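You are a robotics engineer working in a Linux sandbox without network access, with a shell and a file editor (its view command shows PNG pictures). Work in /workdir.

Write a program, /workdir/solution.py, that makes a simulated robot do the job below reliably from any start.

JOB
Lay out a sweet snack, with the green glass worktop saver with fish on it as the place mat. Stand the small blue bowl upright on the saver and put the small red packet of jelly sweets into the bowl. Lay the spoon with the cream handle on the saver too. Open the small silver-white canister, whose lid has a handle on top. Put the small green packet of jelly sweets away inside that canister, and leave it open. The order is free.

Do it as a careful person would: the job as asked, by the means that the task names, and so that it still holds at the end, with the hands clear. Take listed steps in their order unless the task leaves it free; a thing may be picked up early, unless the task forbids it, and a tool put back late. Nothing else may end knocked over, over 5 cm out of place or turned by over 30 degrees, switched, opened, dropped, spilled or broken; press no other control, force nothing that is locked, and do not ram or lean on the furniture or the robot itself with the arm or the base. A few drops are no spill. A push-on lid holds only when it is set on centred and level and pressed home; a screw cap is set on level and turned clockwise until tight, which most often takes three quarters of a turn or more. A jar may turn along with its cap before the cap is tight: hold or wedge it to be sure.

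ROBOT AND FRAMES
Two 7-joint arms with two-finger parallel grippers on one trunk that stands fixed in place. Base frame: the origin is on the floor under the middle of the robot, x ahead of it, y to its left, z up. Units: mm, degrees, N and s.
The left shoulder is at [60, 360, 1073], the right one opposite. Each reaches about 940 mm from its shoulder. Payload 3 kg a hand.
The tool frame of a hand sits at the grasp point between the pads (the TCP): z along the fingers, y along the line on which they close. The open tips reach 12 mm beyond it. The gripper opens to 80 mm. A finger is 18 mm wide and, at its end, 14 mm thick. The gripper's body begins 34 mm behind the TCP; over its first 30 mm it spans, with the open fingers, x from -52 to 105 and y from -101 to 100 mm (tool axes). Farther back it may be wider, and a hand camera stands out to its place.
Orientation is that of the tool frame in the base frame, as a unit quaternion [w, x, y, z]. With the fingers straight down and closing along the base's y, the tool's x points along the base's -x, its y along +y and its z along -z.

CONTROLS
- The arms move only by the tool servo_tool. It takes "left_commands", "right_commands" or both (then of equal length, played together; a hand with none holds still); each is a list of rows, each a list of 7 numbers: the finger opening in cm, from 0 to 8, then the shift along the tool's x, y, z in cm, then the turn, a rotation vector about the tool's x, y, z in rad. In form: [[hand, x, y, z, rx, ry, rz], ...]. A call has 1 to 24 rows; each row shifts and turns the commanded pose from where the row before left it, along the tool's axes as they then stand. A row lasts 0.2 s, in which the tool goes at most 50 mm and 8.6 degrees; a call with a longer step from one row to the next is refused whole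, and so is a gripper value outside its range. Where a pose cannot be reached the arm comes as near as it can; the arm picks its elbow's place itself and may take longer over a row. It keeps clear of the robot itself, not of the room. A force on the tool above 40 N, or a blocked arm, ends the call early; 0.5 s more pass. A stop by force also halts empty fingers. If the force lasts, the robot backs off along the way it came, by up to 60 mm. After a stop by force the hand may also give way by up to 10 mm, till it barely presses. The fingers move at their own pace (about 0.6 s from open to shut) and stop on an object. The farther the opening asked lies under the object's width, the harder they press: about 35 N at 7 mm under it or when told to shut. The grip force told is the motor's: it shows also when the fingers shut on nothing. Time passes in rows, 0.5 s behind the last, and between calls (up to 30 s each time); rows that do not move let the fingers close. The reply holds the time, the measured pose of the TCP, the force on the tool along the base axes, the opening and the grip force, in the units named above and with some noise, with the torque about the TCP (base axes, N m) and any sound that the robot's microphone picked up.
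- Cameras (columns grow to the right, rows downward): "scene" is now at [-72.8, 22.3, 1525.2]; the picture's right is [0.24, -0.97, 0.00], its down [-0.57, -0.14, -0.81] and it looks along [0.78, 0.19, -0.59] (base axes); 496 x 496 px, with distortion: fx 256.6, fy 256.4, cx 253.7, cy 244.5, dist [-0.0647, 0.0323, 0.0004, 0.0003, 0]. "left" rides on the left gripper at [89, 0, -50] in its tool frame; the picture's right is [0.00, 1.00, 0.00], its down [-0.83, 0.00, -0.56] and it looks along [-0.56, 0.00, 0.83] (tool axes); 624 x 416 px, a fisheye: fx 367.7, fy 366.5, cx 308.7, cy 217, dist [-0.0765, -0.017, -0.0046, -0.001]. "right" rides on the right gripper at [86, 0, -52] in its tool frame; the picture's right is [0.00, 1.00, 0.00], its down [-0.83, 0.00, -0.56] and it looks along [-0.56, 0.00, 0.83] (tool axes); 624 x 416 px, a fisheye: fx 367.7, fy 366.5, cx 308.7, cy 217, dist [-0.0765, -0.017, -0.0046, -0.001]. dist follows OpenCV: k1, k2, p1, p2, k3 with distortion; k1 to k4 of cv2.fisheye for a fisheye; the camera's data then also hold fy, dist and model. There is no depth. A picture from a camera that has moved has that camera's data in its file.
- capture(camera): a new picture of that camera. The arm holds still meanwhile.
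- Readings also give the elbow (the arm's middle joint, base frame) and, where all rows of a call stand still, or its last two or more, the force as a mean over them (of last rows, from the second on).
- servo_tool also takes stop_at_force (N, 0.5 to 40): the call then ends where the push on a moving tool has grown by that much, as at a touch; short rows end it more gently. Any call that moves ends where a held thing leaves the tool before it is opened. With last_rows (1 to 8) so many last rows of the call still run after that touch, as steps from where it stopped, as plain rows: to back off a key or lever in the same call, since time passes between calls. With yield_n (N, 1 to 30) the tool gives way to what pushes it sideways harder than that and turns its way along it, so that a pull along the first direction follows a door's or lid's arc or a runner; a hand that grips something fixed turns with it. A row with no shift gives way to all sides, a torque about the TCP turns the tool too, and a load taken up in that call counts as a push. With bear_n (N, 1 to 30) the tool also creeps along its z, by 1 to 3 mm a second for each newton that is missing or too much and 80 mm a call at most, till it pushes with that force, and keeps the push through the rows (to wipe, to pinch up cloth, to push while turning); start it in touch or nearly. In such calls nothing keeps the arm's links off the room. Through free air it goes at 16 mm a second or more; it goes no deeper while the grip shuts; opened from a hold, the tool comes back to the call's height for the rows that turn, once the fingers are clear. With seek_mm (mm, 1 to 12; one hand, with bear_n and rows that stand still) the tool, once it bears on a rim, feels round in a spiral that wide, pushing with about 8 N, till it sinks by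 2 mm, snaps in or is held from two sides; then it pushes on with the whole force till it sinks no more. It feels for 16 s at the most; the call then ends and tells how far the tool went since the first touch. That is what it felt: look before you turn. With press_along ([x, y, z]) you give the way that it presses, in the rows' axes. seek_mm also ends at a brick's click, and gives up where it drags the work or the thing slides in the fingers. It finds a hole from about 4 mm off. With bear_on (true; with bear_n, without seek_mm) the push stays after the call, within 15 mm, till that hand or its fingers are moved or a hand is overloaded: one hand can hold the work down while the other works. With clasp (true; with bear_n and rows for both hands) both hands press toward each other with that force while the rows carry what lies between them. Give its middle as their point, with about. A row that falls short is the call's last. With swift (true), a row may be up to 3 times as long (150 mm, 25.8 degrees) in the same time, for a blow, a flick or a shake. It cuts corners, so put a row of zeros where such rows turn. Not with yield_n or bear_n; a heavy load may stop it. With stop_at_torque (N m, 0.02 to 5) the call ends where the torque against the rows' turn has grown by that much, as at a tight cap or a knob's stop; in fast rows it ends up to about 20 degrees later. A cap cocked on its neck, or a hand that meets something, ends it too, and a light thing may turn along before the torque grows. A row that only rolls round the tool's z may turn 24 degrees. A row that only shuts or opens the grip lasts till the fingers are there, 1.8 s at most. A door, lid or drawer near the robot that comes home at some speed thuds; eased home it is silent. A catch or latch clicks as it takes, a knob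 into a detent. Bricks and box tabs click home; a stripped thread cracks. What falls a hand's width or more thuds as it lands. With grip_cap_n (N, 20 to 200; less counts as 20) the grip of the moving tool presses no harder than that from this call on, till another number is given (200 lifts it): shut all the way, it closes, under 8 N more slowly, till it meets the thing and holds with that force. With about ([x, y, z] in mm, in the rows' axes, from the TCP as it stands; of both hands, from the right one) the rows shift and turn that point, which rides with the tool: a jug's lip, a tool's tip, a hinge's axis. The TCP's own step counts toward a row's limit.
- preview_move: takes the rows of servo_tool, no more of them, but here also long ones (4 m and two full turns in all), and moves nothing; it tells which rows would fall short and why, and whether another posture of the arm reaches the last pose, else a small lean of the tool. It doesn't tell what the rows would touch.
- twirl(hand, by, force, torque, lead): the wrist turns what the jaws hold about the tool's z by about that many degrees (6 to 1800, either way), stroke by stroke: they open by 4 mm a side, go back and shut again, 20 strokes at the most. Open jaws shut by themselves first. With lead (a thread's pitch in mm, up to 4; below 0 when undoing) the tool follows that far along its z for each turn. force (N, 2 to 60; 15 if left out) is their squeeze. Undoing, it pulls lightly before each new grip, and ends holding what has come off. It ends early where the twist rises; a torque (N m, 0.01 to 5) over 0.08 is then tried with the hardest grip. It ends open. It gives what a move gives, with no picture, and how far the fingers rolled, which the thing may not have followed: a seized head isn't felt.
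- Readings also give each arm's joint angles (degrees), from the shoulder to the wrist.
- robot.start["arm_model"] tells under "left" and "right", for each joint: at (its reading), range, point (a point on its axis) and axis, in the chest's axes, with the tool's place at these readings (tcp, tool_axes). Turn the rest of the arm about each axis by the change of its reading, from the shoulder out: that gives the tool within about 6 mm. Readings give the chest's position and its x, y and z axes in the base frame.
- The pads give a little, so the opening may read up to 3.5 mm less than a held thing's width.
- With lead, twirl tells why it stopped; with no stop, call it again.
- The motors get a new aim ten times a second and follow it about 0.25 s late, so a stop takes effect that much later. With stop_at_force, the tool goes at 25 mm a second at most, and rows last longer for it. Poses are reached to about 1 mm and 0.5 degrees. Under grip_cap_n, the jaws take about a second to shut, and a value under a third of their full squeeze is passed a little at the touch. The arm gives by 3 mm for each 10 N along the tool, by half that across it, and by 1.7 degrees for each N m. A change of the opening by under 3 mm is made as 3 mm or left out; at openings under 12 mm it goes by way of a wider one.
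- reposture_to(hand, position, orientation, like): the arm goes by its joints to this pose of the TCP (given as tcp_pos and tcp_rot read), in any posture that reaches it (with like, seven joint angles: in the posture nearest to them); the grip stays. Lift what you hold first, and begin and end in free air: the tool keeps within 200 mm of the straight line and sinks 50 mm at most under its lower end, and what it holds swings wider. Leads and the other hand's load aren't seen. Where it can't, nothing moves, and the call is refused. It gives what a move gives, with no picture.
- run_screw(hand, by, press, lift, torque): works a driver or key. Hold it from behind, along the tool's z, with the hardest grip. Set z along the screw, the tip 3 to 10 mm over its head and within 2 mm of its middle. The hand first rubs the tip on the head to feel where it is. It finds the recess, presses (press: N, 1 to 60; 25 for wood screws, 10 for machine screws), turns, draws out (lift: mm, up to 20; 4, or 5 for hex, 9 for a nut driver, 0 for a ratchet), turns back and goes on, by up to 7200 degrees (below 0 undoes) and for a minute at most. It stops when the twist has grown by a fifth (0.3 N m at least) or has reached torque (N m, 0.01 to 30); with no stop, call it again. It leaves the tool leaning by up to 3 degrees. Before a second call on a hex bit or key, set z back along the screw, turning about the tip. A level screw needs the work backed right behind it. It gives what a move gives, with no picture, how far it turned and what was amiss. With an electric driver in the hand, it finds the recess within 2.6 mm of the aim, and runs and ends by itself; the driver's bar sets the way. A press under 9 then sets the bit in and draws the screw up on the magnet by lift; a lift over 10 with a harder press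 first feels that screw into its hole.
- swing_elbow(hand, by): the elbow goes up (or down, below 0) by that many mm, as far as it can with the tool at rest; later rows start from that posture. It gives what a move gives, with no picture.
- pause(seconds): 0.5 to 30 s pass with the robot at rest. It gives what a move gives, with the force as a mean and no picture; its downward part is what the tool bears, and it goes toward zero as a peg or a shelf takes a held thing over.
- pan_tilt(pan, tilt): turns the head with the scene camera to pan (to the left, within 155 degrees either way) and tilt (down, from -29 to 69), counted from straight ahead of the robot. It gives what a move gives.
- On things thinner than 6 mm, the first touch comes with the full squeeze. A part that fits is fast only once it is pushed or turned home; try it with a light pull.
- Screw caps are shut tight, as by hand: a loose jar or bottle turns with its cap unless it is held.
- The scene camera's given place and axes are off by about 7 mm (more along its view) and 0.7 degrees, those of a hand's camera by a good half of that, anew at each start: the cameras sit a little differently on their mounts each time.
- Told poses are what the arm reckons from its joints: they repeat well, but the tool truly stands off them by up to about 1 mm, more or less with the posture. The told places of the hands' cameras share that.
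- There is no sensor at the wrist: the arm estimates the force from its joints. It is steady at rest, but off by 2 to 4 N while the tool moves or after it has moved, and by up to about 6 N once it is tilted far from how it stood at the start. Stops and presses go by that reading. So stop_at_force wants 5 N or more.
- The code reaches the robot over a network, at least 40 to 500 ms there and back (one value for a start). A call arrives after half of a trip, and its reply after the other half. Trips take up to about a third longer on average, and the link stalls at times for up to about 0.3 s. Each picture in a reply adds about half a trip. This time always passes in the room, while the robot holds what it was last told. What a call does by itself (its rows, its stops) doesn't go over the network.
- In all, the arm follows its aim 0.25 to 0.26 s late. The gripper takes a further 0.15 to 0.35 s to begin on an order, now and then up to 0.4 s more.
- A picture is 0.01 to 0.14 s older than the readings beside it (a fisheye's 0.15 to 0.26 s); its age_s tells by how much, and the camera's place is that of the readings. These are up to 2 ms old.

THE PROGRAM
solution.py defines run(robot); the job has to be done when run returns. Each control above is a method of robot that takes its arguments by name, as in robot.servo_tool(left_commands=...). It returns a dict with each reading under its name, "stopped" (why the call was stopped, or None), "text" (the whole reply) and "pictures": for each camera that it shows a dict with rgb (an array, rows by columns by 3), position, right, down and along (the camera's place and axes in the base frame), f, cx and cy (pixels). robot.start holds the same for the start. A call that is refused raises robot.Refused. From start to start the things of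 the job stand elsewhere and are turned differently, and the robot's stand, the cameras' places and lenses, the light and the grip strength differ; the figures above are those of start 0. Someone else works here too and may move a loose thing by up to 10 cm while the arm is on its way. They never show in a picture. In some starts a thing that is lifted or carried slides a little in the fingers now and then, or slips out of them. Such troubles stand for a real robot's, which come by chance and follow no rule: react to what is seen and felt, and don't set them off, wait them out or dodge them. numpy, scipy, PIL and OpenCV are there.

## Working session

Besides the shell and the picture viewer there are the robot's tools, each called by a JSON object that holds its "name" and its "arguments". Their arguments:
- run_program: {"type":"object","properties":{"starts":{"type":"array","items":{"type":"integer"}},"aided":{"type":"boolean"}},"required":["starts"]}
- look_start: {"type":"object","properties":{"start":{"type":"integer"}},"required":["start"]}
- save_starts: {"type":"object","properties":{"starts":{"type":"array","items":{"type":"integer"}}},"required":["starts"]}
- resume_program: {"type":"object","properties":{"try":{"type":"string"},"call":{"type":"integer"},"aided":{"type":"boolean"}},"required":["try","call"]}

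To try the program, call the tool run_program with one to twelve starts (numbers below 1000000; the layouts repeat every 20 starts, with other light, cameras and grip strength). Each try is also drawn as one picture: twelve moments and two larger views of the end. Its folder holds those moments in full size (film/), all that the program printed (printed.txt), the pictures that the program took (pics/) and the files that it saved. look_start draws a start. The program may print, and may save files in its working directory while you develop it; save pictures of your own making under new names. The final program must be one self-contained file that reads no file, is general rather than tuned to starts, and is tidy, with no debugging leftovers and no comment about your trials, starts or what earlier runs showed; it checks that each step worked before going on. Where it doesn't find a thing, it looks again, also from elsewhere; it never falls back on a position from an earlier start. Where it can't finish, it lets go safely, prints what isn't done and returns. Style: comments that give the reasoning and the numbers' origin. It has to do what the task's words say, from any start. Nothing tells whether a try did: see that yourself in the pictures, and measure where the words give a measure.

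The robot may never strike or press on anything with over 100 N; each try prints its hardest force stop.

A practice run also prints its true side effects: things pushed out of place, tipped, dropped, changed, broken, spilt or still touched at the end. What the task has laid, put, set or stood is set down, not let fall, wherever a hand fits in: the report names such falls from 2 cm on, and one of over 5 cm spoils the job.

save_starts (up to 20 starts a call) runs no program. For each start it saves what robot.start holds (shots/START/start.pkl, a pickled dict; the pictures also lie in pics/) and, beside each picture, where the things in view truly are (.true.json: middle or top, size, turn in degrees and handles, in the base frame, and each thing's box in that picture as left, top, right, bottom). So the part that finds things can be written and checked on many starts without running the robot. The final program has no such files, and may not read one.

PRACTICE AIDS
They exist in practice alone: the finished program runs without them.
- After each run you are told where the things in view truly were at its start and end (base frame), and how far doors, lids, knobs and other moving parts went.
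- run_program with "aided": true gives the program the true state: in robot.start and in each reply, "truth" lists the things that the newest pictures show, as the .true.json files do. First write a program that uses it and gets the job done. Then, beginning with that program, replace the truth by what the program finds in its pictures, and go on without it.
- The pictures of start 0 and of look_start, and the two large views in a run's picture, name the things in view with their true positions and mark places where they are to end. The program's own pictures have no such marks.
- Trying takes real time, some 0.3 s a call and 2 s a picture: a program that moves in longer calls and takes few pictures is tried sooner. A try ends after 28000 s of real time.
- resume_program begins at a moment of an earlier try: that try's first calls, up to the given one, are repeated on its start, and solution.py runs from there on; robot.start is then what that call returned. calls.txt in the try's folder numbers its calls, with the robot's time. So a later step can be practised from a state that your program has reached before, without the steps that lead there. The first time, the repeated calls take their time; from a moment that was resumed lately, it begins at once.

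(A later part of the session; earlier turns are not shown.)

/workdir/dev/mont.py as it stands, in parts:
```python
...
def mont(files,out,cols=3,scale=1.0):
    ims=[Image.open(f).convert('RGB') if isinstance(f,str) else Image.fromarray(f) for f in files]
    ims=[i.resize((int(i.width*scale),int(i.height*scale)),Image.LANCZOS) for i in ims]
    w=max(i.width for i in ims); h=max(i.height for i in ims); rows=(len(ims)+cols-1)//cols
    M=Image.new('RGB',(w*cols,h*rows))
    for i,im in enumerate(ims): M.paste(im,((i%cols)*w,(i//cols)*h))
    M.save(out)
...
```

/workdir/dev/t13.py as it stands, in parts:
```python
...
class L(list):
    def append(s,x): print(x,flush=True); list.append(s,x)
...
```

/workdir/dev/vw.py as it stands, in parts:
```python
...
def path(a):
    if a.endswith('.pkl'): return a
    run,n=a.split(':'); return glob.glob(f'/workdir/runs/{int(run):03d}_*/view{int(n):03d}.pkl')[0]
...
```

{"name": "run_program", "arguments": {"starts": [40,41,42,43,44,45,46,47,48,49]}}

```text
start 40: the program ran to its end; ended at 1930 s after 738 calls; force stops 0; side effects: dessert spoon was let fall 3 cm into its place; picture: runs/012_start40/film.png
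truly, at the start (base frame, mm): cereal bowl middle [870.0, 340.0, 938.0], turned 0.0 degrees; glass worktop saver middle [655.0, 335.0, 913.0], turned 0.0 degrees; jelly packet middle [652.0, 70.0, 925.0], turned 29.0 degrees; dessert spoon middle [609.0, -31.0, 914.0], turned -168.0 degrees; canister middle [810.0, -55.0, 977.0], turned -107.0 degrees; jelly packet middle [577.0, -129.0, 925.0], turned -134.0 degrees; bottle top middle [765.0, 165.0, 931.0], turned 0.0 degrees; lid middle [810.0, -55.0, 1053.0], turned -107.0 degrees; lid middle [950.0, 220.0, 1047.0], turned 0.0 degrees; wipes pack middle [725.0, -355.0, 994.0]
truly, at the end (base frame, mm): cereal bowl middle [676.0, 403.0, 944.0], turned -9.0 degrees; glass worktop saver middle [655.0, 335.0, 913.0], turned 0.0 degrees; jelly packet middle [652.0, 70.0, 925.0], turned 29.0 degrees; dessert spoon middle [629.0, 69.0, 944.0], turned -171.0 degrees; canister middle [810.0, -54.0, 977.0], turned -107.0 degrees; jelly packet middle [816.0, -53.0, 956.0], turned -69.0 degrees; kitchen scale tare button middle [582.0, -402.0, 938.0], slid to -0.0 (shut 0.0, open 3.0); wipes pack middle [725.0, -355.0, 994.0]; wipes pack middle [700.0, -350.0, 964.0]; kitchen scale middle [670.0, -357.0, 929.0], turned 0.0 degrees; medicine bottle cap middle [833.0, -316.0, 1068.0], turned -50.0 degrees; electric kettle middle [645.0, 768.0, 1028.0], turned -100.0 degrees; kettle switch middle [541.0, 755.0, 948.0], turned to 0.0 degrees (shut 0.0, open 14.0)
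truly, parts that move: kettle lid turns from 0 (shut) to 82 (open) degrees: -0 at the start, -0 to -0 on the way, -0 at the end; kettle switch turns from 0 (shut) to 14 (open) degrees: 0 at the start, 0 to 0 on the way, 0 at the end; kitchen scale tare button slides from 0 (shut) to 3 (open) mm: -0 at the start, -0 to -0 on the way, -0 at the end; end cupboard top drawer slides from 0 (shut) to 380 (open) mm: 0 at the start, 0 to 0 on the way, 0 at the end; dishwasher program dial turns from 0 (shut) to 240 (open) degrees: 0 at the start, 0 to 0 on the way, 0 at the end
Setback: the spoon slipped out of the left hand.
Setback: no hand can get at the spoon.
Setback: the red packet keeps changing its place.
Setback: the red packet keeps changing its place.
Setback: the red packet keeps changing its place.
Setback: the red packet keeps changing its place.
Setback: the red packet keeps changing its place.
Setback: the red packet keeps changing its place.
Setback: the red packet keeps changing its place.
Setback: the red packet keeps changing its place.
Setback: the red packet keeps changing its place.
Setback: the red packet keeps changing its place.
Setback: no hand can get at the spoon.
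Setback: the red packet keeps changing its place.
Setback: the red packet keeps changing its place.
Setback: the red packet keeps changing its place.
Setback: the red packet keeps changing its place.
Setback: the red packet keeps changing its place.
Setback: the red packet keeps changing its place.
Setback: the red packet keeps changing its place.
Setback: the red packet keeps changing its place.
Setback: the red packet keeps changing its place.
Setback: the red packet keeps changing its place.
Setback: no hand can get at the spoon.
Setback: the red packet keeps changing its place.
Setback: the red packet keeps changing its place.
Setback: the red packet keeps changing its place.
Setback: the red packet keeps changing its place.
Setback: the red packet keeps changing its place.
Setback: the red packet keeps changing its place.
Setback: the red packet keeps changing its place.
Setback: the red packet keeps changing its place.
Setback: the red packet keeps changing its place.
Setback: the red packet keeps changing its place.
Setback: no hand can get at the spoon.
Setback: the red packet keeps changing its place.
Setback: the red packet keeps changing its place.
Setback: the red packet keeps changing its place.
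Setback: the red packet keeps changing its place.
Setback: the red packet keeps changing its place.
Setback: the red packet keeps changing its place.
Setback: the red packet keeps changing its place.
Setback: the red packet keeps changing its place.
Setback: the red packet keeps changing its place.
Setback: the red packet keeps changing its place.
Not done: lay the spoon on the saver.
Not done: put the red packet into the bowl.

start 41: the program ran to its end; ended at 338 s after 140 calls; force stops 0; side effects: none; picture: runs/012_start41/film.png
truly, at the start (base frame, mm): cereal bowl middle [905.0, 277.0, 938.0], turned 0.0 degrees; glass worktop saver middle [690.0, 272.0, 913.0], turned 0.0 degrees; jelly packet middle [639.0, -165.0, 925.0], turned 164.0 degrees; dessert spoon middle [599.0, -18.0, 914.0], turned 90.0 degrees; canister middle [891.0, -90.0, 977.0], turned 160.0 degrees; jelly packet middle [787.0, -274.0, 925.0], turned 92.0 degrees; medicine bottle cap middle [833.0, -416.0, 1068.0], turned -50.0 degrees; wipes pack middle [725.0, -455.0, 994.0]; wipes pack middle [700.0, -450.0, 964.0]; lid middle [891.0, -90.0, 1053.0], turned 160.0 degrees; medicine bottle middle [833.0, -416.0, 996.0], turned -50.0 degrees; kitchen scale middle [670.0, -457.0, 929.0], turned 0.0 degrees; kitchen scale tare button middle [582.0, -502.0, 938.0], slid to -0.0 (shut 0.0, open 3.0)
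truly, at the end (base frame, mm): cereal bowl middle [674.0, 210.0, 944.0], turned 4.0 degrees; glass worktop saver middle [690.0, 272.0, 913.0], turned 0.0 degrees; jelly packet middle [673.0, 209.0, 951.0], turned -179.0 degrees; dessert spoon middle [600.0, 366.0, 920.0], turned 179.0 degrees; canister middle [891.0, -90.0, 977.0], turned 160.0 degrees; jelly packet middle [893.0, -88.0, 956.0], turned 172.0 degrees; kitchen scale tare button middle [582.0, -502.0, 938.0], slid to -0.0 (shut 0.0, open 3.0); wipes pack middle [725.0, -455.0, 994.0]; wipes pack middle [700.0, -450.0, 964.0]; electric kettle middle [645.0, 668.0, 1028.0], turned -100.0 degrees; medicine bottle cap middle [833.0, -416.0, 1068.0], turned -50.0 degrees; kettle switch middle [541.0, 655.0, 948.0], turned to 0.0 degrees (shut 0.0, open 14.0); kitchen scale middle [670.0, -457.0, 929.0], turned 0.0 degrees; medicine bottle middle [833.0, -416.0, 996.0], turned -50.0 degrees; kettle base middle [650.0, 695.0, 921.0], turned -100.0 degrees
truly, parts that move: kitchen scale tare button slides from 0 (shut) to 3 (open) mm: -0 at the start, -0 to -0 on the way, -0 at the end; kettle lid turns from 0 (shut) to 82 (open) degrees: -0 at the start, -0 to -0 on the way, -0 at the end; kettle switch turns from 0 (shut) to 14 (open) degrees: 0 at the start, 0 to 0 on the way, 0 at the end; dishwasher program dial turns from 0 (shut) to 240 (open) degrees: 0 at the start, 0 to 0 on the way, 0 at the end; end cupboard top drawer slides from 0 (shut) to 380 (open) mm: 0 at the start, 0 to 0 on the way, 0 at the end
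Setback: the green packet slipped out of the right hand.
Setback: the green packet slipped out of the right hand.
Setback: the green packet slipped out of the right hand.
The snack is laid out and the green packet is in the open canister.

start 42: the program ran to its end; ended at 350 s after 137 calls; force stops 0; side effects: none; picture: runs/012_start42/film.png
truly, at the start (base frame, mm): cereal bowl middle [905.0, 298.0, 938.0], turned 0.0 degrees; glass worktop saver middle [690.0, 293.0, 913.0], turned 0.0 degrees; jelly packet middle [822.0, -120.0, 925.0], turned 20.0 degrees; dessert spoon middle [562.0, -26.0, 914.0], turned -89.0 degrees; canister middle [826.0, -1.0, 977.0], turned 3.0 degrees; jelly packet middle [787.0, -269.0, 925.0], turned -66.0 degrees; medicine bottle cap middle [833.0, -416.0, 1068.0], turned -50.0 degrees
truly, at the end (base frame, mm): cereal bowl middle [709.0, 352.0, 944.0], turned 3.0 degrees; glass worktop saver middle [690.0, 293.0, 913.0], turned 0.0 degrees; jelly packet middle [709.0, 352.0, 953.0], turned 20.0 degrees; dessert spoon middle [691.0, 191.0, 920.0], turned -180.0 degrees; canister middle [825.0, -1.0, 977.0], turned 3.0 degrees; jelly packet middle [829.0, 1.0, 956.0], turned -160.0 degrees; kettle lid middle [650.0, 692.0, 1135.0], turned to -0.0 degrees (shut 0.0, open 82.0); kitchen scale tare button middle [582.0, -502.0, 938.0], slid to -0.0 (shut 0.0, open 3.0); wipes pack middle [725.0, -455.0, 994.0]; wipes pack middle [700.0, -450.0, 964.0]; electric kettle middle [645.0, 668.0, 1028.0], turned -100.0 degrees; medicine bottle cap middle [833.0, -416.0, 1068.0], turned -50.0 degrees; kitchen scale middle [670.0, -457.0, 929.0], turned 0.0 degrees; kettle switch middle [541.0,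 655.0, 948.0], turned to 0.0 degrees (shut 0.0, open 14.0); medicine bottle middle [833.0, -416.0, 996.0], turned -50.0 degrees; kettle base middle [650.0, 695.0, 921.0], turned -100.0 degrees
truly, parts that move: kettle lid turns from 0 (shut) to 82 (open) degrees: -0 at the start, -0 to -0 on the way, -0 at the end; kettle switch turns from 0 (shut) to 14 (open) degrees: 0 at the start, 0 to 0 on the way, 0 at the end; kitchen scale tare button slides from 0 (shut) to 3 (open) mm: -0 at the start, -0 to -0 on the way, -0 at the end; dishwasher program dial turns from 0 (shut) to 240 (open) degrees: 0 at the start, 0 to 0 on the way, 0 at the end; end cupboard top drawer slides from 0 (shut) to 380 (open) mm: 0 at the start, 0 to 0 on the way, 0 at the end; kitchen roll turns from 0 (shut) to 360 (open) degrees: 0 at the start, 0 to 0 on the way, 0 at the end
Setback: the left hand did not get hold of the red packet.
Setback: the green packet slipped out of the right hand.
The snack is laid out and the green packet is in the open canister.

start 43: the program ran to its end; ended at 242 s after 114 calls; force stops 0; side effects: none; picture: runs/012_start43/film.png
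truly, at the start (base frame, mm): cereal bowl middle [905.0, 390.0, 938.0], turned 0.0 degrees; glass worktop saver middle [690.0, 385.0, 913.0], turned 0.0 degrees; jelly packet middle [747.0, 79.0, 925.0], turned 42.0 degrees; dessert spoon middle [599.0, 95.0, 914.0], turned 90.0 degrees; canister middle [924.0, -101.0, 977.0], turned 45.0 degrees; jelly packet middle [638.0, -89.0, 925.0], turned -68.0 degrees; medicine bottle cap middle [833.0, -366.0, 1068.0], turned -50.0 degrees; wipes pack middle [725.0, -405.0, 994.0]; wipes pack middle [700.0, -400.0, 964.0]; medicine bottle middle [833.0, -366.0, 996.0], turned -50.0 degrees; kitchen scale middle [670.0, -407.0, 929.0], turned 0.0 degrees; lid middle [924.0, -101.0, 1053.0], turned 45.0 degrees; kitchen scale tare button middle [582.0, -452.0, 938.0], slid to -0.0 (shut 0.0, open 3.0); sun lotion bottle middle [883.0, -390.0, 992.0], turned 20.0 degrees; wooden platter middle [1045.0, -355.0, 1245.0], turned 0.0 degrees; bread crock lid middle [1045.0, -355.0, 1223.0], turned 0.0 degrees
truly, at the end (base frame, mm): cereal bowl middle [697.0, 407.0, 944.0], turned 9.0 degrees; glass worktop saver middle [690.0, 385.0, 913.0], turned 0.0 degrees; jelly packet middle [698.0, 407.0, 952.0], turned 39.0 degrees; dessert spoon middle [701.0, 280.0, 920.0], turned 180.0 degrees; canister middle [923.0, -101.0, 977.0], turned 44.0 degrees; jelly packet middle [924.0, -99.0, 956.0], turned -114.0 degrees; kettle lid middle [650.0, 742.0, 1135.0], turned to -0.0 degrees (shut 0.0, open 82.0); kitchen scale tare button middle [582.0, -452.0, 938.0], slid to -0.0 (shut 0.0, open 3.0); wipes pack middle [725.0, -405.0, 994.0]; wipes pack middle [700.0, -400.0, 964.0]; kitchen scale middle [670.0, -407.0, 929.0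], turned 0.0 degrees; medicine bottle cap middle [833.0, -366.0, 1068.0], turned -50.0 degrees; electric kettle middle [645.0, 718.0, 1028.0], turned -100.0 degrees; kettle switch middle [541.0, 705.0, 948.0], turned to 0.0 degrees (shut 0.0, open 14.0); medicine bottle middle [833.0, -366.0, 996.0], turned -50.0 degrees
truly, parts that move: kitchen scale tare button slides from 0 (shut) to 3 (open) mm: -0 at the start, -0 to -0 on the way, -0 at the end; kettle lid turns from 0 (shut) to 82 (open) degrees: -0 at the start, -0 to -0 on the way, -0 at the end; kettle switch turns from 0 (shut) to 14 (open) degrees: 0 at the start, 0 to 0 on the way, 0 at the end; dishwasher program dial turns from 0 (shut) to 240 (open) degrees: 0 at the start, 0 to 0 on the way, 0 at the end; end cupboard top drawer slides from 0 (shut) to 380 (open) mm: 0 at the start, 0 to 0 on the way, 0 at the end; kitchen roll turns from 0 (shut) to 360 (open) degrees: 0 at the start, 0 to 0 on the way, 0 at the end
The snack is laid out and the green packet is in the open canister.

start 44: the program ran to its end; ended at 294 s after 126 calls; force stops 0; side effects: none; picture: runs/012_start44/film.png
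truly, at the start (base frame, mm): cereal bowl middle [905.0, 270.0, 938.0], turned 0.0 degrees; glass worktop saver middle [690.0, 265.0, 913.0], turned 0.0 degrees; jelly packet middle [670.0, -62.0, 925.0], turned -76.0 degrees; dessert spoon middle [599.0, -25.0, 914.0], turned 90.0 degrees; canister middle [796.0, -173.0, 977.0], turned -108.0 degrees; jelly packet middle [772.0, -31.0, 925.0], turned 163.0 degrees; lid middle [796.0, -173.0, 1053.0], turned -108.0 degrees
truly, at the end (base frame, mm): cereal bowl middle [709.0, 333.0, 944.0], turned 16.0 degrees; glass worktop saver middle [690.0, 265.0, 913.0], turned 0.0 degrees; jelly packet middle [708.0, 333.0, 953.0], turned -76.0 degrees; dessert spoon middle [698.0, 162.0, 920.0], turned 180.0 degrees; canister middle [796.0, -173.0, 977.0], turned -108.0 degrees; jelly packet middle [803.0, -173.0, 956.0], turned -65.0 degrees; kettle lid middle [650.0, 692.0, 1135.0], turned to -0.0 degrees (shut 0.0, open 82.0); kitchen scale tare button middle [582.0, -502.0, 938.0], slid to -0.0 (shut 0.0, open 3.0); wipes pack middle [725.0, -455.0, 994.0]; wipes pack middle [700.0, -450.0, 964.0]; electric kettle middle [645.0, 668.0, 1028.0], turned -100.0 degrees; medicine bottle cap middle [833.0, -416.0, 1068.0], turned -50.0 degrees; kettle switch middle [541.0, 655.0, 948.0], turned to 0.0 degrees (shut 0.0, open 14.0); kitchen scale middle [670.0, -457.0, 929.0], turned 0.0 degrees; medicine bottle middle [833.0, -416.0, 996.0], turned -50.0 degrees; kettle base middle [650.0, 695.0, 921.0], turned -100.0 degrees
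truly, parts that move: kettle lid turns from 0 (shut) to 82 (open) degrees: -0 at the start, -0 to -0 on the way, -0 at the end; kettle switch turns from 0 (shut) to 14 (open) degrees: 0 at the start, 0 to 0 on the way, 0 at the end; kitchen scale tare button slides from 0 (shut) to 3 (open) mm: -0 at the start, -0 to -0 on the way, -0 at the end; dishwasher program dial turns from 0 (shut) to 240 (open) degrees: 0 at the start, 0 to 0 on the way, 0 at the end; end cupboard top drawer slides from 0 (shut) to 380 (open) mm: 0 at the start, 0 to 0 on the way, 0 at the end; kitchen roll turns from 0 (shut) to 360 (open) degrees: 0 at the start, 0 to 0 on the way, 0 at the end
Setback: the spoon slipped out of the left hand.
Setback: the bowl slipped out of the left hand.
The snack is laid out and the green packet is in the open canister.

start 45: the program ran to its end; ended at 296 s after 120 calls; force stops 0; side effects: none; picture: runs/012_start45/film.png
truly, at the start (base frame, mm): cereal bowl middle [858.0, 240.0, 938.0], turned 0.0 degrees; glass worktop saver middle [643.0, 235.0, 913.0], turned 0.0 degrees; jelly packet middle [723.0, -314.0, 925.0], turned -128.0 degrees; dessert spoon middle [624.0, -36.0, 914.0], turned 176.0 degrees; canister middle [899.0, -62.0, 977.0], turned 48.0 degrees; jelly packet middle [710.0, -129.0, 925.0], turned 88.0 degrees; medicine bottle cap middle [833.0, -416.0, 1068.0], turned -50.0 degrees; wipes pack middle [725.0, -455.0, 994.0]; wipes pack middle [700.0, -450.0, 964.0]; kitchen scale middle [670.0, -457.0, 929.0], turned 0.0 degrees; kitchen scale tare button middle [582.0, -502.0, 938.0], slid to -0.0 (shut 0.0, open 3.0); medicine bottle middle [833.0, -416.0, 996.0], turned -50.0 degrees
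truly, at the end (base frame, mm): cereal bowl middle [664.0, 294.0, 944.0], turned 18.0 degrees; glass worktop saver middle [643.0, 235.0, 913.0], turned 0.0 degrees; jelly packet middle [664.0, 295.0, 952.0], turned -120.0 degrees; dessert spoon middle [646.0, 134.0, 920.0], turned 179.0 degrees; canister middle [899.0, -61.0, 977.0], turned 48.0 degrees; jelly packet middle [899.0, -61.0, 956.0], turned -109.0 degrees; kettle lid middle [650.0, 692.0, 1135.0], turned to -0.0 degrees (shut 0.0, open 82.0); kitchen scale tare button middle [582.0, -502.0, 938.0], slid to -0.0 (shut 0.0, open 3.0); wipes pack middle [725.0, -455.0, 994.0]; wipes pack middle [700.0, -450.0, 964.0]; electric kettle middle [645.0, 668.0, 1028.0], turned -100.0 degrees; medicine bottle cap middle [833.0, -416.0, 1068.0], turned -50.0 degrees; kettle switch middle [541.0, 655.0, 948.0], turned to 0.0 degrees (shut 0.0, open 14.0); kitchen scale middle [670.0, -457.0, 929.0], turned 0.0 degrees; medicine bottle middle [833.0, -416.0, 996.0], turned -50.0 degrees; kettle base middle [650.0, 695.0, 921.0], turned -100.0 degrees
truly, parts that move: kitchen scale tare button slides from 0 (shut) to 3 (open) mm: -0 at the start, -0 to -0 on the way, -0 at the end; kettle lid turns from 0 (shut) to 82 (open) degrees: -0 at the start, -0 to -0 on the way, -0 at the end; kettle switch turns from 0 (shut) to 14 (open) degrees: 0 at the start, 0 to 0 on the way, 0 at the end; dishwasher program dial turns from 0 (shut) to 240 (open) degrees: 0 at the start, 0 to 0 on the way, 0 at the end; end cupboard top drawer slides from 0 (shut) to 380 (open) mm: 0 at the start, 0 to 0 on the way, 0 at the end
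The snack is laid out and the green packet is in the open canister.

start 46: the program ran to its end; ended at 585 s after 204 calls; force stops 0; side effects: none; picture: runs/012_start46/film.png
truly, at the start (base frame, mm): cereal bowl middle [905.0, 349.0, 938.0], turned 0.0 degrees; glass worktop saver middle [690.0, 344.0, 913.0], turned 0.0 degrees; jelly packet middle [719.0, -124.0, 925.0], turned 92.0 degrees; dessert spoon middle [599.0, 54.0, 914.0], turned 90.0 degrees; canister middle [726.0, 16.0, 977.0], turned 51.0 degrees; jelly packet middle [614.0, -131.0, 925.0], turned 178.0 degrees; lid middle [726.0, 16.0, 1053.0], turned 51.0 degrees
truly, at the end (base frame, mm): cereal bowl middle [713.0, 326.0, 944.0], turned 4.0 degrees; glass worktop saver middle [690.0, 344.0, 913.0], turned 0.0 degrees; jelly packet middle [713.0, 326.0, 953.0], turned 160.0 degrees; dessert spoon middle [694.0, 441.0, 920.0], turned 15.0 degrees; canister middle [726.0, 17.0, 977.0], turned 51.0 degrees; jelly packet middle [726.0, 18.0, 956.0], turned 76.0 degrees; kettle lid middle [650.0, 742.0, 1135.0], turned to -0.0 degrees (shut 0.0, open 82.0); kitchen scale tare button middle [582.0, -452.0, 938.0], slid to -0.0 (shut 0.0, open 3.0); wipes pack middle [725.0, -405.0, 994.0]; wipes pack middle [700.0, -400.0, 964.0]; medicine bottle cap middle [833.0, -366.0, 1068.0], turned -50.0 degrees; kitchen scale middle [670.0, -407.0, 929.0], turned 0.0 degrees; electric kettle middle [645.0, 718.0, 1028.0], turned -100.0 degrees; kettle switch middle [541.0, 705.0, 948.0], turned to 0.0 degrees (shut 0.0, open 14.0); medicine bottle middle [833.0, -366.0, 996.0], turned -50.0 degrees
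truly, parts that move: kettle lid turns from 0 (shut) to 82 (open) degrees: -0 at the start, -0 to -0 on the way, -0 at the end; kettle switch turns from 0 (shut) to 14 (open) degrees: 0 at the start, 0 to 0 on the way, 0 at the end; kitchen scale tare button slides from 0 (shut) to 3 (open) mm: -0 at the start, -0 to -0 on the way, -0 at the end; dishwasher program dial turns from 0 (shut) to 240 (open) degrees: 0 at the start, 0 to 0 on the way, 0 at the end; end cupboard top drawer slides from 0 (shut) to 380 (open) mm: 0 at the start, 0 to 0 on the way, 0 at the end; kitchen roll turns from 0 (shut) to 360 (open) degrees: 0 at the start, 0 to 0 on the way, 0 at the end; dishwasher start button slides from 0 (shut) to 2 (open) mm: -0 at the start, -0 to -0 on the way, -0 at the end
Setback: the spoon slipped out of the left hand.
Setback: the right hand did not get hold of the red packet.
Setback: there is no handy place for the red packet.
Setback: the red packet slipped out of the left hand.
The snack is laid out and the green packet is in the open canister.

start 47: the program ran to its end; ended at 328 s after 139 calls; force stops 0; side effects: none; picture: runs/012_start47/film.png
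truly, at the start (base frame, mm): cereal bowl middle [905.0, 253.0, 938.0], turned 0.0 degrees; glass worktop saver middle [690.0, 248.0, 913.0], turned 0.0 degrees; jelly packet middle [713.0, -47.0, 925.0], turned 93.0 degrees; dessert spoon middle [573.0, -77.0, 914.0], turned 79.0 degrees; canister middle [811.0, -184.0, 977.0], turned 115.0 degrees; jelly packet middle [688.0, -228.0, 925.0], turned 87.0 degrees; lid middle [811.0, -184.0, 1053.0], turned 115.0 degrees; medicine bottle cap middle [833.0, -366.0, 1068.0], turned -50.0 degrees
truly, at the end (base frame, mm): cereal bowl middle [714.0, 311.0, 944.0], turned 4.0 degrees; glass worktop saver middle [690.0, 248.0, 913.0], turned 0.0 degrees; jelly packet middle [714.0, 311.0, 953.0], turned 91.0 degrees; dessert spoon middle [695.0, 152.0, 920.0], turned 180.0 degrees; canister middle [811.0, -181.0, 977.0], turned 115.0 degrees; jelly packet middle [816.0, -182.0, 956.0], turned 105.0 degrees; kettle lid middle [650.0, 742.0, 1135.0], turned to -0.0 degrees (shut 0.0, open 82.0); kitchen scale tare button middle [582.0, -452.0, 938.0], slid to -0.0 (shut 0.0, open 3.0); wipes pack middle [725.0, -405.0, 994.0]; wipes pack middle [700.0, -400.0, 964.0]; kitchen scale middle [670.0, -407.0, 929.0], turned 0.0 degrees; medicine bottle cap middle [833.0, -366.0, 1068.0], turned -50.0 degrees; electric kettle middle [645.0, 718.0, 1028.0], turned -100.0 degrees; kettle switch middle [541.0, 705.0, 948.0], turned to 0.0 degrees (shut 0.0, open 14.0); medicine bottle middle [833.0, -366.0, 996.0], turned -50.0 degrees
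truly, parts that move: kettle lid turns from 0 (shut) to 82 (open) degrees: -0 at the start, -0 to -0 on the way, -0 at the end; kettle switch turns from 0 (shut) to 14 (open) degrees: 0 at the start, 0 to 0 on the way, 0 at the end; kitchen scale tare button slides from 0 (shut) to 3 (open) mm: -0 at the start, -0 to -0 on the way, -0 at the end; end cupboard top drawer slides from 0 (shut) to 380 (open) mm: 0 at the start, 0 to 0 on the way, 0 at the end; dishwasher program dial turns from 0 (shut) to 240 (open) degrees: 0 at the start, 0 to 0 on the way, 0 at the end
Setback: the left hand did not get hold of the spoon.
The snack is laid out and the green packet is in the open canister.

start 48: the program ran to its end; ended at 263 s after 106 calls; force stops 0; side effects: none; picture: runs/012_start48/film.png
truly, at the start (base frame, mm): cereal bowl middle [916.0, 340.0, 938.0], turned 0.0 degrees; glass worktop saver middle [701.0, 335.0, 913.0], turned 0.0 degrees; jelly packet middle [712.0, 22.0, 925.0], turned 42.0 degrees; dessert spoon middle [617.0, -11.0, 914.0], turned -85.0 degrees; canister middle [888.0, -43.0, 977.0], turned 137.0 degrees; jelly packet middle [749.0, -113.0, 925.0], turned 58.0 degrees; kitchen scale tare button middle [632.0, -402.0, 938.0], slid to -0.0 (shut 0.0, open 3.0); wipes pack middle [775.0, -355.0, 994.0]; wipes pack middle [750.0, -350.0, 964.0]
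truly, at the end (base frame, mm): cereal bowl middle [721.0, 399.0, 944.0], turned 4.0 degrees; glass worktop saver middle [701.0, 335.0, 913.0], turned 0.0 degrees; jelly packet middle [721.0, 401.0, 951.0], turned 40.0 degrees; dessert spoon middle [700.0, 238.0, 920.0], turned -180.0 degrees; canister middle [888.0, -43.0, 977.0], turned 137.0 degrees; jelly packet middle [889.0, -41.0, 956.0], turned -26.0 degrees; kitchen scale tare button middle [632.0, -402.0, 938.0], slid to -0.0 (shut 0.0, open 3.0); wipes pack middle [775.0, -355.0, 994.0]; wipes pack middle [750.0, -350.0, 964.0]; kitchen scale middle [720.0, -357.0, 929.0], turned 0.0 degrees; kettle switch middle [591.0, 755.0, 948.0], turned to 0.0 degrees (shut 0.0, open 14.0); medicine bottle cap middle [883.0, -316.0, 1068.0], turned -50.0 degrees; electric kettle middle [695.0, 768.0, 1028.0], turned -100.0 degrees
truly, parts that move: kitchen scale tare button slides from 0 (shut) to 3 (open) mm: -0 at the start, -0 to -0 on the way, -0 at the end; kettle lid turns from 0 (shut) to 82 (open) degrees: -0 at the start, -0 to -0 on the way, -0 at the end; kettle switch turns from 0 (shut) to 14 (open) degrees: 0 at the start, 0 to 0 on the way, 0 at the end; dishwasher program dial turns from 0 (shut) to 240 (open) degrees: 0 at the start, 0 to 0 on the way, 0 at the end; end cupboard top drawer slides from 0 (shut) to 380 (open) mm: 0 at the start, 0 to 0 on the way, 0 at the end
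The snack is laid out and the green packet is in the open canister.

start 49: the program ran to its end; ended at 339 s after 142 calls; force stops 0; side effects: none; picture: runs/012_start49/film.png
truly, at the start (base frame, mm): cereal bowl middle [905.0, 315.0, 938.0], turned 0.0 degrees; glass worktop saver middle [654.0, 315.0, 913.0], turned 4.0 degrees; jelly packet middle [789.0, -112.0, 925.0], turned 94.0 degrees; dessert spoon middle [620.0, -85.0, 914.0], turned -9.0 degrees; canister middle [762.0, 39.0, 977.0], turned -179.0 degrees; jelly packet middle [597.0, -264.0, 925.0], turned -142.0 degrees
truly, at the end (base frame, mm): cereal bowl middle [641.0, 254.0, 944.0], turned 39.0 degrees; glass worktop saver middle [654.0, 315.0, 913.0], turned 4.0 degrees; jelly packet middle [642.0, 256.0, 951.0], turned 40.0 degrees; dessert spoon middle [647.0, 415.0, 920.0], turned 4.0 degrees; canister middle [762.0, 38.0, 977.0], turned -179.0 degrees; jelly packet middle [768.0, 36.0, 956.0], turned 34.0 degrees; kettle lid middle [650.0, 692.0, 1135.0], turned to -0.0 degrees (shut 0.0, open 82.0); kitchen scale tare button middle [582.0, -502.0, 938.0], slid to -0.0 (shut 0.0, open 3.0); wipes pack middle [725.0, -455.0, 994.0]; wipes pack middle [700.0, -450.0, 964.0]; electric kettle middle [645.0, 668.0, 1028.0], turned -100.0 degrees; medicine bottle cap middle [833.0, -416.0, 1068.0], turned -50.0 degrees; kitchen scale middle [670.0, -457.0, 929.0], turned 0.0 degrees; kettle switch middle [541.0, 655.0, 948.0], turned to 0.0 degrees (shut 0.0, open 14.0); medicine bottle middle [833.0, -416.0, 996.0], turned -50.0 degrees; kettle base middle [650.0, 695.0, 921.0], turned -100.0 degrees
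truly, parts that move: kettle lid turns from 0 (shut) to 82 (open) degrees: -0 at the start, -0 to -0 on the way, -0 at the end; kettle switch turns from 0 (shut) to 14 (open) degrees: 0 at the start, 0 to 0 on the way, 0 at the end; kitchen scale tare button slides from 0 (shut) to 3 (open) mm: -0 at the start, -0 to -0 on the way, -0 at the end; dishwasher program dial turns from 0 (shut) to 240 (open) degrees: 0 at the start, 0 to 0 on the way, 0 at the end; end cupboard top drawer slides from 0 (shut) to 380 (open) mm: 0 at the start, 0 to 0 on the way, 0 at the end
Setback: the green packet keeps changing its place.
Setback: the green packet slipped out of the left hand.
The snack is laid out and the green packet is in the open canister.
```

View /workdir/runs/012_start40/film.png

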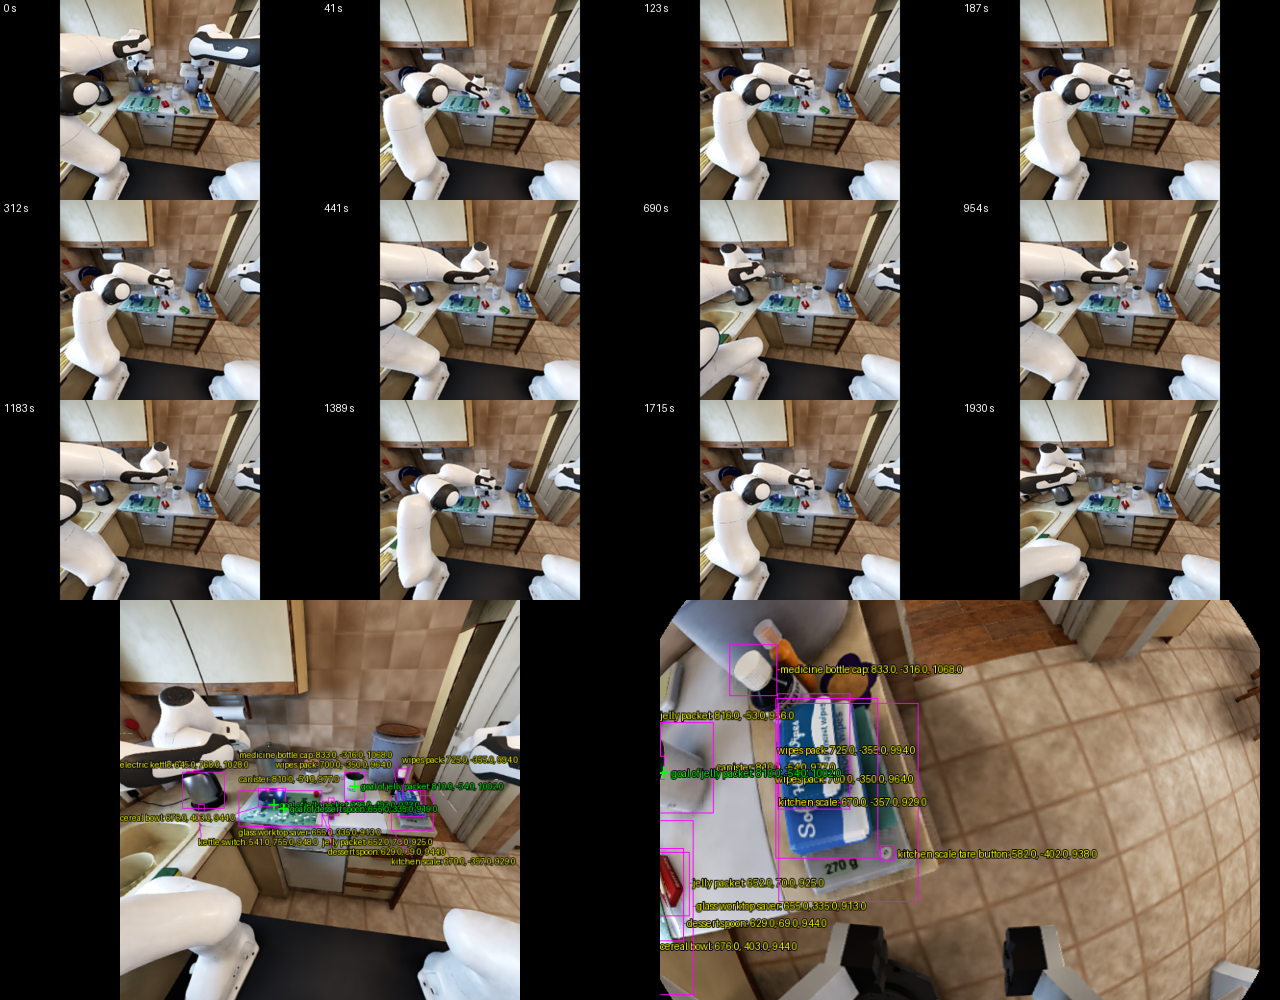

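```bash
cd /workdir; ls runs/012_start40 runs/012_start40/pics | head -60; head -70 runs/012_start40/calls.txt | cut -c1-220
```

```text
runs/012_start40:
calls.txt
film
film.png
pics
printed.txt
solution.py

runs/012_start40/pics:
000_left.json
000_left.png
000_right.json
000_right.png
000_scene.json
000_scene.png
006_right.json
006_right.png
010_left.json
010_left.png
014_left.json
014_left.png
022_left.json
022_left.png
026_left.json
026_left.png
033_left.json
033_left.png
042_left.json
042_left.png
046_left.json
046_left.png
049_left.json
049_left.png
052_left.json
052_left.png
054_left.json
054_left.png
057_left.json
057_left.png
059_left.json
059_left.png
062_left.json
062_left.png
064_left.json
064_left.png
067_left.json
067_left.png
069_left.json
069_left.png
072_left.json
072_left.png
074_left.json
074_left.png
077_left.json
077_left.png
079_left.json
079_left.png
082_left.json
082_left.png
084_left.json
1 5.9 s servo_tool
2 9.7 s servo_tool
3 13.3 s servo_tool
4 13.7 s capture
5 18.6 s servo_tool
6 21.1 s servo_tool
7 21.5 s capture
8 27.5 s servo_tool
9 29.4 s servo_tool
10 29.9 s capture
11 33.6 s servo_tool
12 36.5 s servo_tool
13 38.0 s servo_tool
14 41.2 s servo_tool
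15 44.3 s servo_tool
16 44.7 s capture
17 78.1 s servo_tool
18 79.6 s servo_tool
19 80.0 s capture
20 82.3 s servo_tool
21 85.1 s servo_tool
22 86.8 s servo_tool
23 90.3 s servo_tool
24 90.7 s capture
25 92.4 s servo_tool
26 95.9 s servo_tool
27 97.4 s servo_tool
28 99.5 s servo_tool
29 101.0 s servo_tool
30 104.3 s servo_tool
31 104.8 s capture
32 110.9 s servo_tool
33 112.8 s servo_tool
34 113.1 s capture
35 116.9 s servo_tool
36 117.2 s capture
37 123.4 s servo_tool
38 123.8 s capture
39 127.9 s servo_tool
40 128.3 s capture
41 134.7 s servo_tool
42 135.2 s capture
43 139.2 s servo_tool
44 139.6 s capture
45 145.0 s servo_tool
46 145.4 s capture
47 149.2 s servo_tool
48 149.6 s capture
49 155.9 s servo_tool
50 156.4 s capture
51 160.7 s servo_tool
52 161.1 s capture
53 166.3 s servo_tool
54 166.7 s capture
55 170.8 s servo_tool
56 171.1 s capture
57 176.6 s servo_tool
58 176.9 s capture
59 180.6 s servo_tool
60 181.0 s capture
61 186.6 s servo_tool
62 186.9 s capture
63 190.8 s servo_tool
64 191.2 s capture
65 197.5 s servo_tool
66 197.9 s capture
67 201.7 s servo_tool
68 202.1 s capture
69 207.0 s servo_tool
70 207.4 s capture
```

```bash
cd /workdir; python3 - <<'EOF'
import sys; sys.path.insert(0,'dev'); from mont import mont
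import cv2,glob,numpy as np
ims=[]
for n in ('014','022','026','046','049','052'):
    im=cv2.imread(f'runs/012_start40/pics/{n}_left.png')[...,::-1].copy(); cv2.putText(im,n,(5,20),0,0.6,(255,255,0),2); ims.append(im)
mont(ims,'v/a.png',2,1.25)
EOF
cat runs/012_start40/pics/022_left.json; cat dev/wrap.py | head -120
```

```text
{"position": [629.2, -33.0, 1377.1], "right": [-0.1045, -0.9945, -0.0016], "down": [-0.9858, 0.1038, -0.1319], "along": [0.1313, -0.0122, -0.9913], "f": 367.7, "cx": 308.7, "cy": 217.0, "fy": 366.5, "dist": [-0.0765, -0.017, -0.0046, -0.001], "model": "fisheye", "age_s": 0.168}

# ======== development wrapper ========
import pickle, time
np.set_printoptions(suppress=True,linewidth=200,legacy='1.25')
class GiveUp(Exception): pass
class Spy:
    def __init__(s,r): s.r=r; s.start=r.start; s.Refused=r.Refused; s.n=0; s.truth=None; s.last=r.start
    def capture(s,camera):
        rep=s.r.capture(camera=camera); s.n+=1; s.truth=rep.get('truth'); s.pic=rep['pictures'][camera]; s.cam=camera; return rep
    def servo_tool(s,**k):
        if s.last['time']>650 or time.process_time()>600: raise GiveUp
        rep=s.r.servo_tool(**k); s.n+=1; s.last=rep; a='left' if 'left_commands' in k else 'right'
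        if rep['stopped'] or VERBOSE:
            print(f"   #{s.n} t{rep['time']:.0f} {a[0]} rows {len(k[a+'_commands'])} {'g' if 'stop_at_force' in k else ''} p {np.round(rep[a+'_tcp_pos'],1)} q {np.round(rep[a+'_joint angles']).astype(int)} w {rep[a+'_width']} F {rep[a+'_ft_force']} {(rep['stopped'] or '')[:110]}")
        return rep
    def reposture_to(s,**k):
        a=k['hand']
        try: rep=s.r.reposture_to(**k)
        except s.Refused as e: print('   REFUSED',e); raise
        s.n+=1; s.last=rep; print(f"   #{s.n} t{rep['time']:.0f} REPOSTURE {a} q {np.round(rep[a+'_joint angles']).astype(int)} {rep[a+'_tcp_pos']} {rep['stopped']}"); return rep
_sight=sightings; _run=run; _look=Job.look; _take=Job.take; _let=Job.let_go
PK={}
def tthings():
    if not SPY.truth: return {},[]
    th,pk=true_things(SPY.truth,None)
    if 'corner' not in PK:
        for lay in LAY.values():
            if any(list(t['centre'][:2])==lay['red'] for t in SPY.start['truth'] if t['name']=='jelly packet'):
                PK['corner']=lay['corner']; PK['red packet']=np.array([*lay['red'],925.])
                PK['green packet']=[np.array(t['centre']) for t in SPY.start['truth'] if t['name']=='jelly packet' and list(t['centre'][:2])!=lay['red']][0]
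    for a in JOB.arms:
        if a.holding in PACKETS: PK[a.holding]=a.load.out_of(a.pose).centre
    from itertools import permutations
    best=min(permutations(PACKETS,len(pk)),key=lambda ns:sum(length(PK[n]-t['centre']) for n,t in zip(ns,pk)))
    for n,t in zip(best,pk):
        PK[n]=np.array(t['centre']); h=t['foot_top_z'][1]-t['foot_top_z'][0]
        th[n]=Solid(t['centre'],LIES[0 if h<55 else 1 if h<75 else 2],turn(2,t['yaw']+(90 if h>=75 else 0))); th[n].tilt=t['tilt']
    if 'canister' in th and 'lid' not in th and not PK.get('off'):
        th['lid']=Solid.standing(*th['canister'].centre[:2],1031,LID,rounded=True)
    return th,pk
def sightings(view,known,held,lost):
    t0=time.process_time(); th,_=tthings(); arm=[a for a in JOB.arms if a.side==SPY.cam][0]
    if held=='lid': PK['off']=True
    dump=lambda d:{n:(o.centre,o.size,o.axes,o.rounded,o.wall) for n,o in d.items()}
    rec=dict(pic=SPY.pic,pose=arm.pose,width=arm.width,shift=arm.camera_shift,held=held,lost=set(lost),known=dump(known),load=dump({'l':arm.load}) if held else None,truth=dump(th),raw=SPY.truth,corner=PK.get('corner'))
    found=_sight(view,known,held,lost); rec['found']=dump(found); pickle.dump(rec,open(f'view{SPY.n:03d}.pkl','wb'))
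    msg=[]
    if 'worktop' in found: msg.append(f"corner {found['worktop'].corners().min(0)[:2]} vs {PK.get('corner')}")
    if HELP and 'worktop' not in known and th: found.update(fixtures(*PK['corner']))
    for n in ('saver','bowl','spoon','red packet','green packet','lid','canister','bottle top','jar'):
        f,t=found.get(n),th.get(n)
        if n==held:
            if t is not None: msg.append(f"HELD {n} {(arm.load.out_of(arm.pose).centre-t.centre).round()} tilt {[r['tilt'] for r in SPY.truth if r['centre']==t.centre.round().tolist()]}")
            continue
        bad=f is None
        if f is not None and t is not None:
            e=f.centre-t.centre; ey=0 if f.rounded else wrap(f.yaw-t.yaw) if n=='spoon' else wrap(2*(f.yaw-t.yaw))/2
            bad=length(e)>14 or (abs(ey)>12 and f.size[2]<80) or (f.size!=t.size).any()
            if n in PACKETS and f.rounded: bad=length(e[:2])>35
            msg.append(f"{n[:5]}{'!!' if bad else ''} {e[0]:.0f},{e[1]:.0f}"+(f",z{e[2]:.0f}" if abs(e[2])>2 else '')+('' if f.rounded else f" {ey:.0f}d"))
        elif f is not None: msg.append(f"{n[:5]} at {f.centre.round().astype(int)}"+('' if f.rounded else f' {f.yaw:.0f}d'))
        if HELP and bad and t is not None and (f is not None or n not in JOB.fresh or (held and n in('bowl','canister'))):
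            uv=view.pixels(t.centre)
            if f is not None or (abs(uv-view.MIDDLE)<(330,200)).all(): found[n]=t; msg.append(f'[{n[:5]} given]')
    print(f" LOOK #{SPY.n} {arm.side[0]} {arm.pose.round().astype(int)} cpu {time.process_time()-t0:.1f}: "+' | '.join(msg))
    return found
def take(self,name,*a):
    arm=_take(self,name,*a); print('TAKE',name,arm and (arm.side,arm.pose.round(1),arm.width),'t',SPY.last['time']); return arm
def let_go(self,arm,opening):
    print('PUT',arm.holding,arm.side,arm.pose.round(1),'foot',round(arm.load.out_of(arm.pose).foot,1),'F',SPY.last[arm.side+'_ft_force'])
    if arm.holding in PACKETS: PK[arm.holding]=arm.load.out_of(arm.pose).centre
    _let(self,arm,opening)
Job.take=take; Job.let_go=let_go; _init=Job.__init__
def init(self,robot):
    global JOB; JOB=self; _init(self,robot)
Job.__init__=init
def run(robot):
    global SPY; SPY=Spy(robot)
    with suppress(GiveUp): _run(SPY)
    print('END t',SPY.last['time'],'cpu',time.process_time())
```

View /workdir/v/a.png

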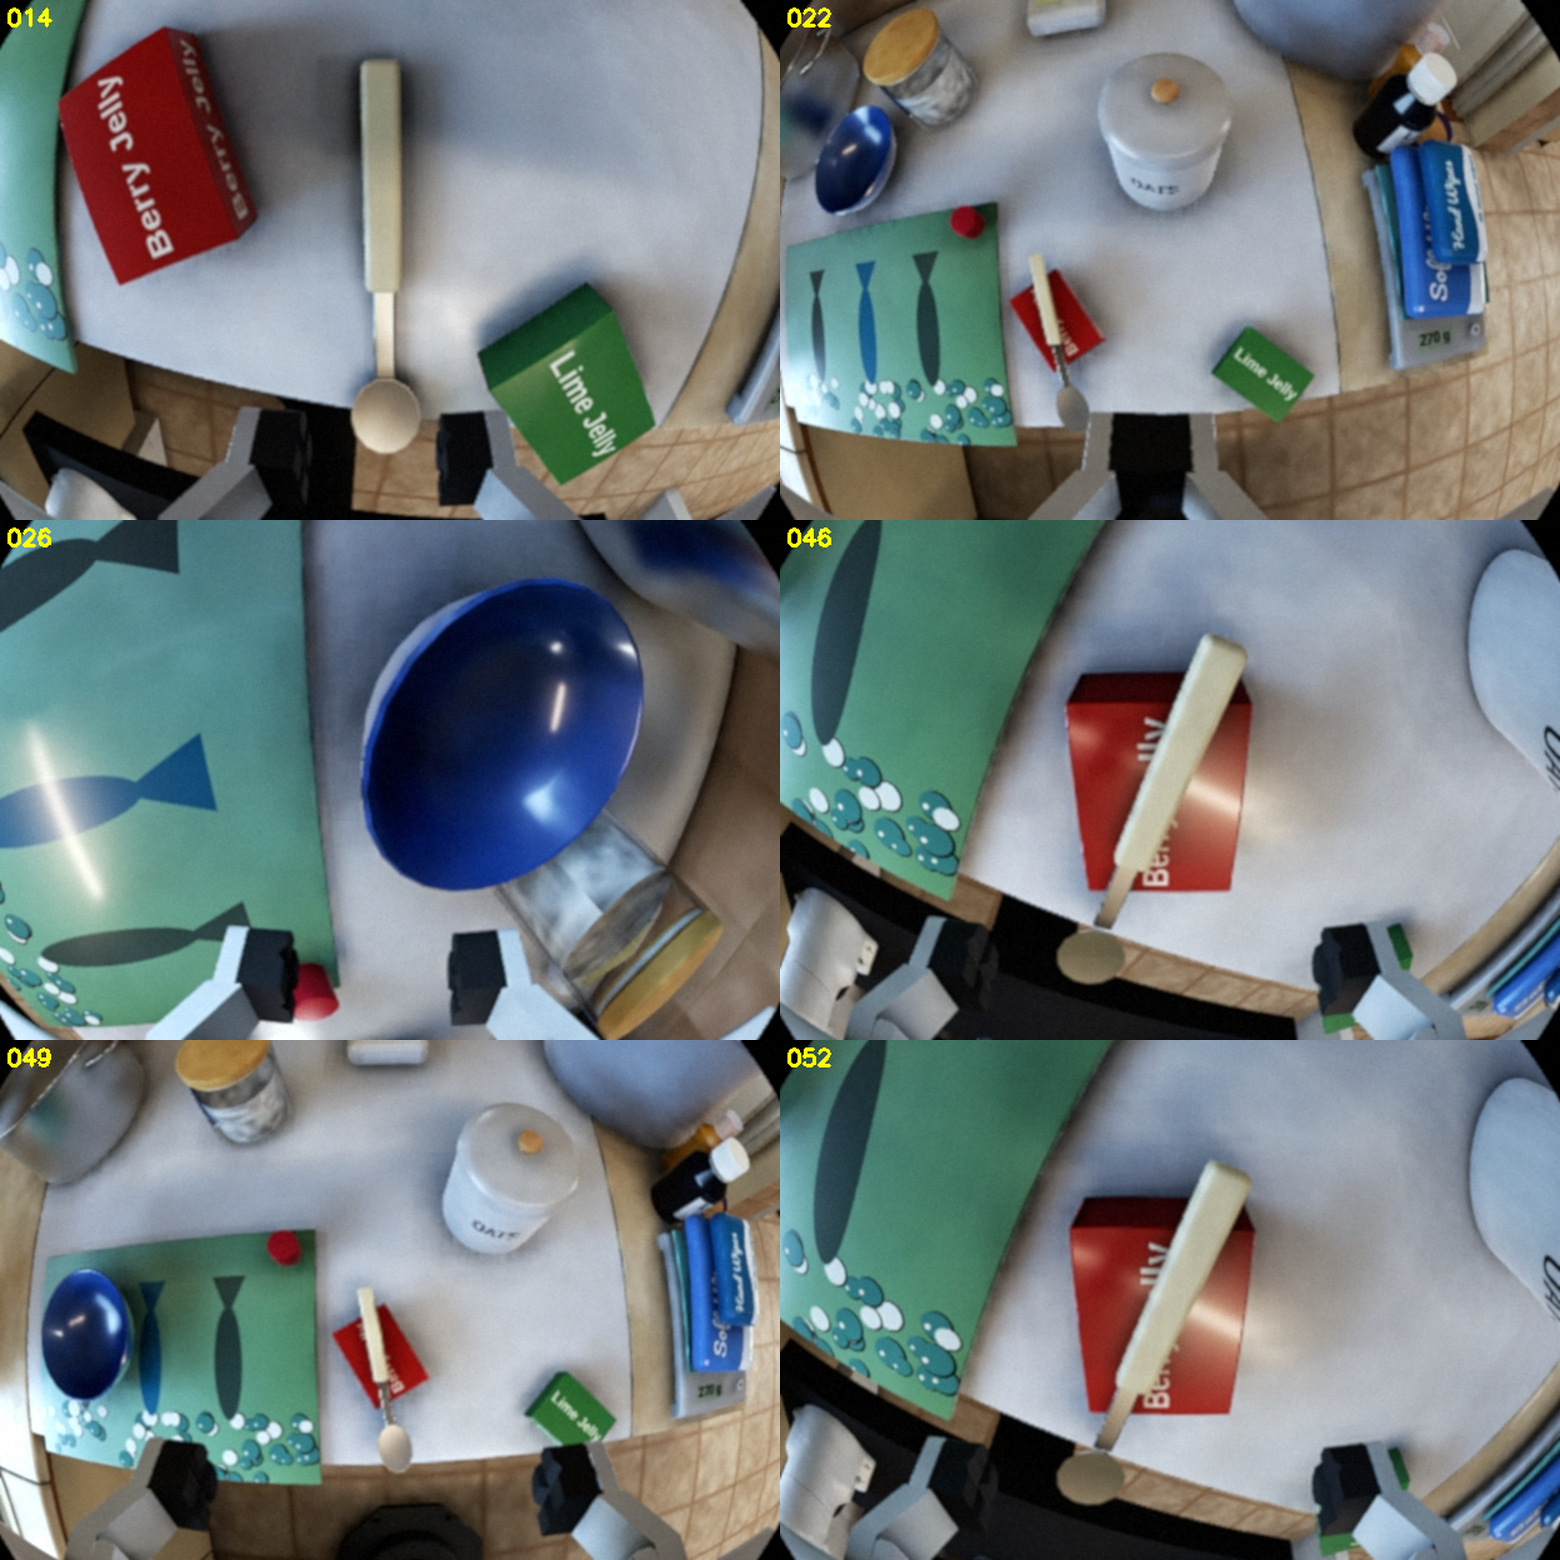

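```bash
cd /workdir; cat > dev/sheet.py <<'EOF'
import sys; sys.path.insert(0,'/workdir/dev'); from mont import mont
import cv2,glob,numpy as np,os
run=sys.argv[1]; a,b=int(sys.argv[2]),int(sys.argv[3]); cols=int(sys.argv[4]) if len(sys.argv)>4 else 4; sc=float(sys.argv[5]) if len(sys.argv)>5 else 0.64
fs=[f for f in sorted(glob.glob(f'/workdir/runs/{run}/pics/*.png')) if not os.path.basename(f).startswith('000')]
print(len(fs)); ims=[]
for i,f in list(enumerate(fs))[a:b]:
    im=cv2.imread(f)[...,::-1].copy(); cv2.putText(im,f'{i} '+os.path.basename(f)[:-4],(5,28),0,1.0,(255,255,0),2); ims.append(im)
mont(ims,'/workdir/v/a.png',cols,sc)
EOF
python3 dev/sheet.py 012_start42 0 20
```

```text
28
```

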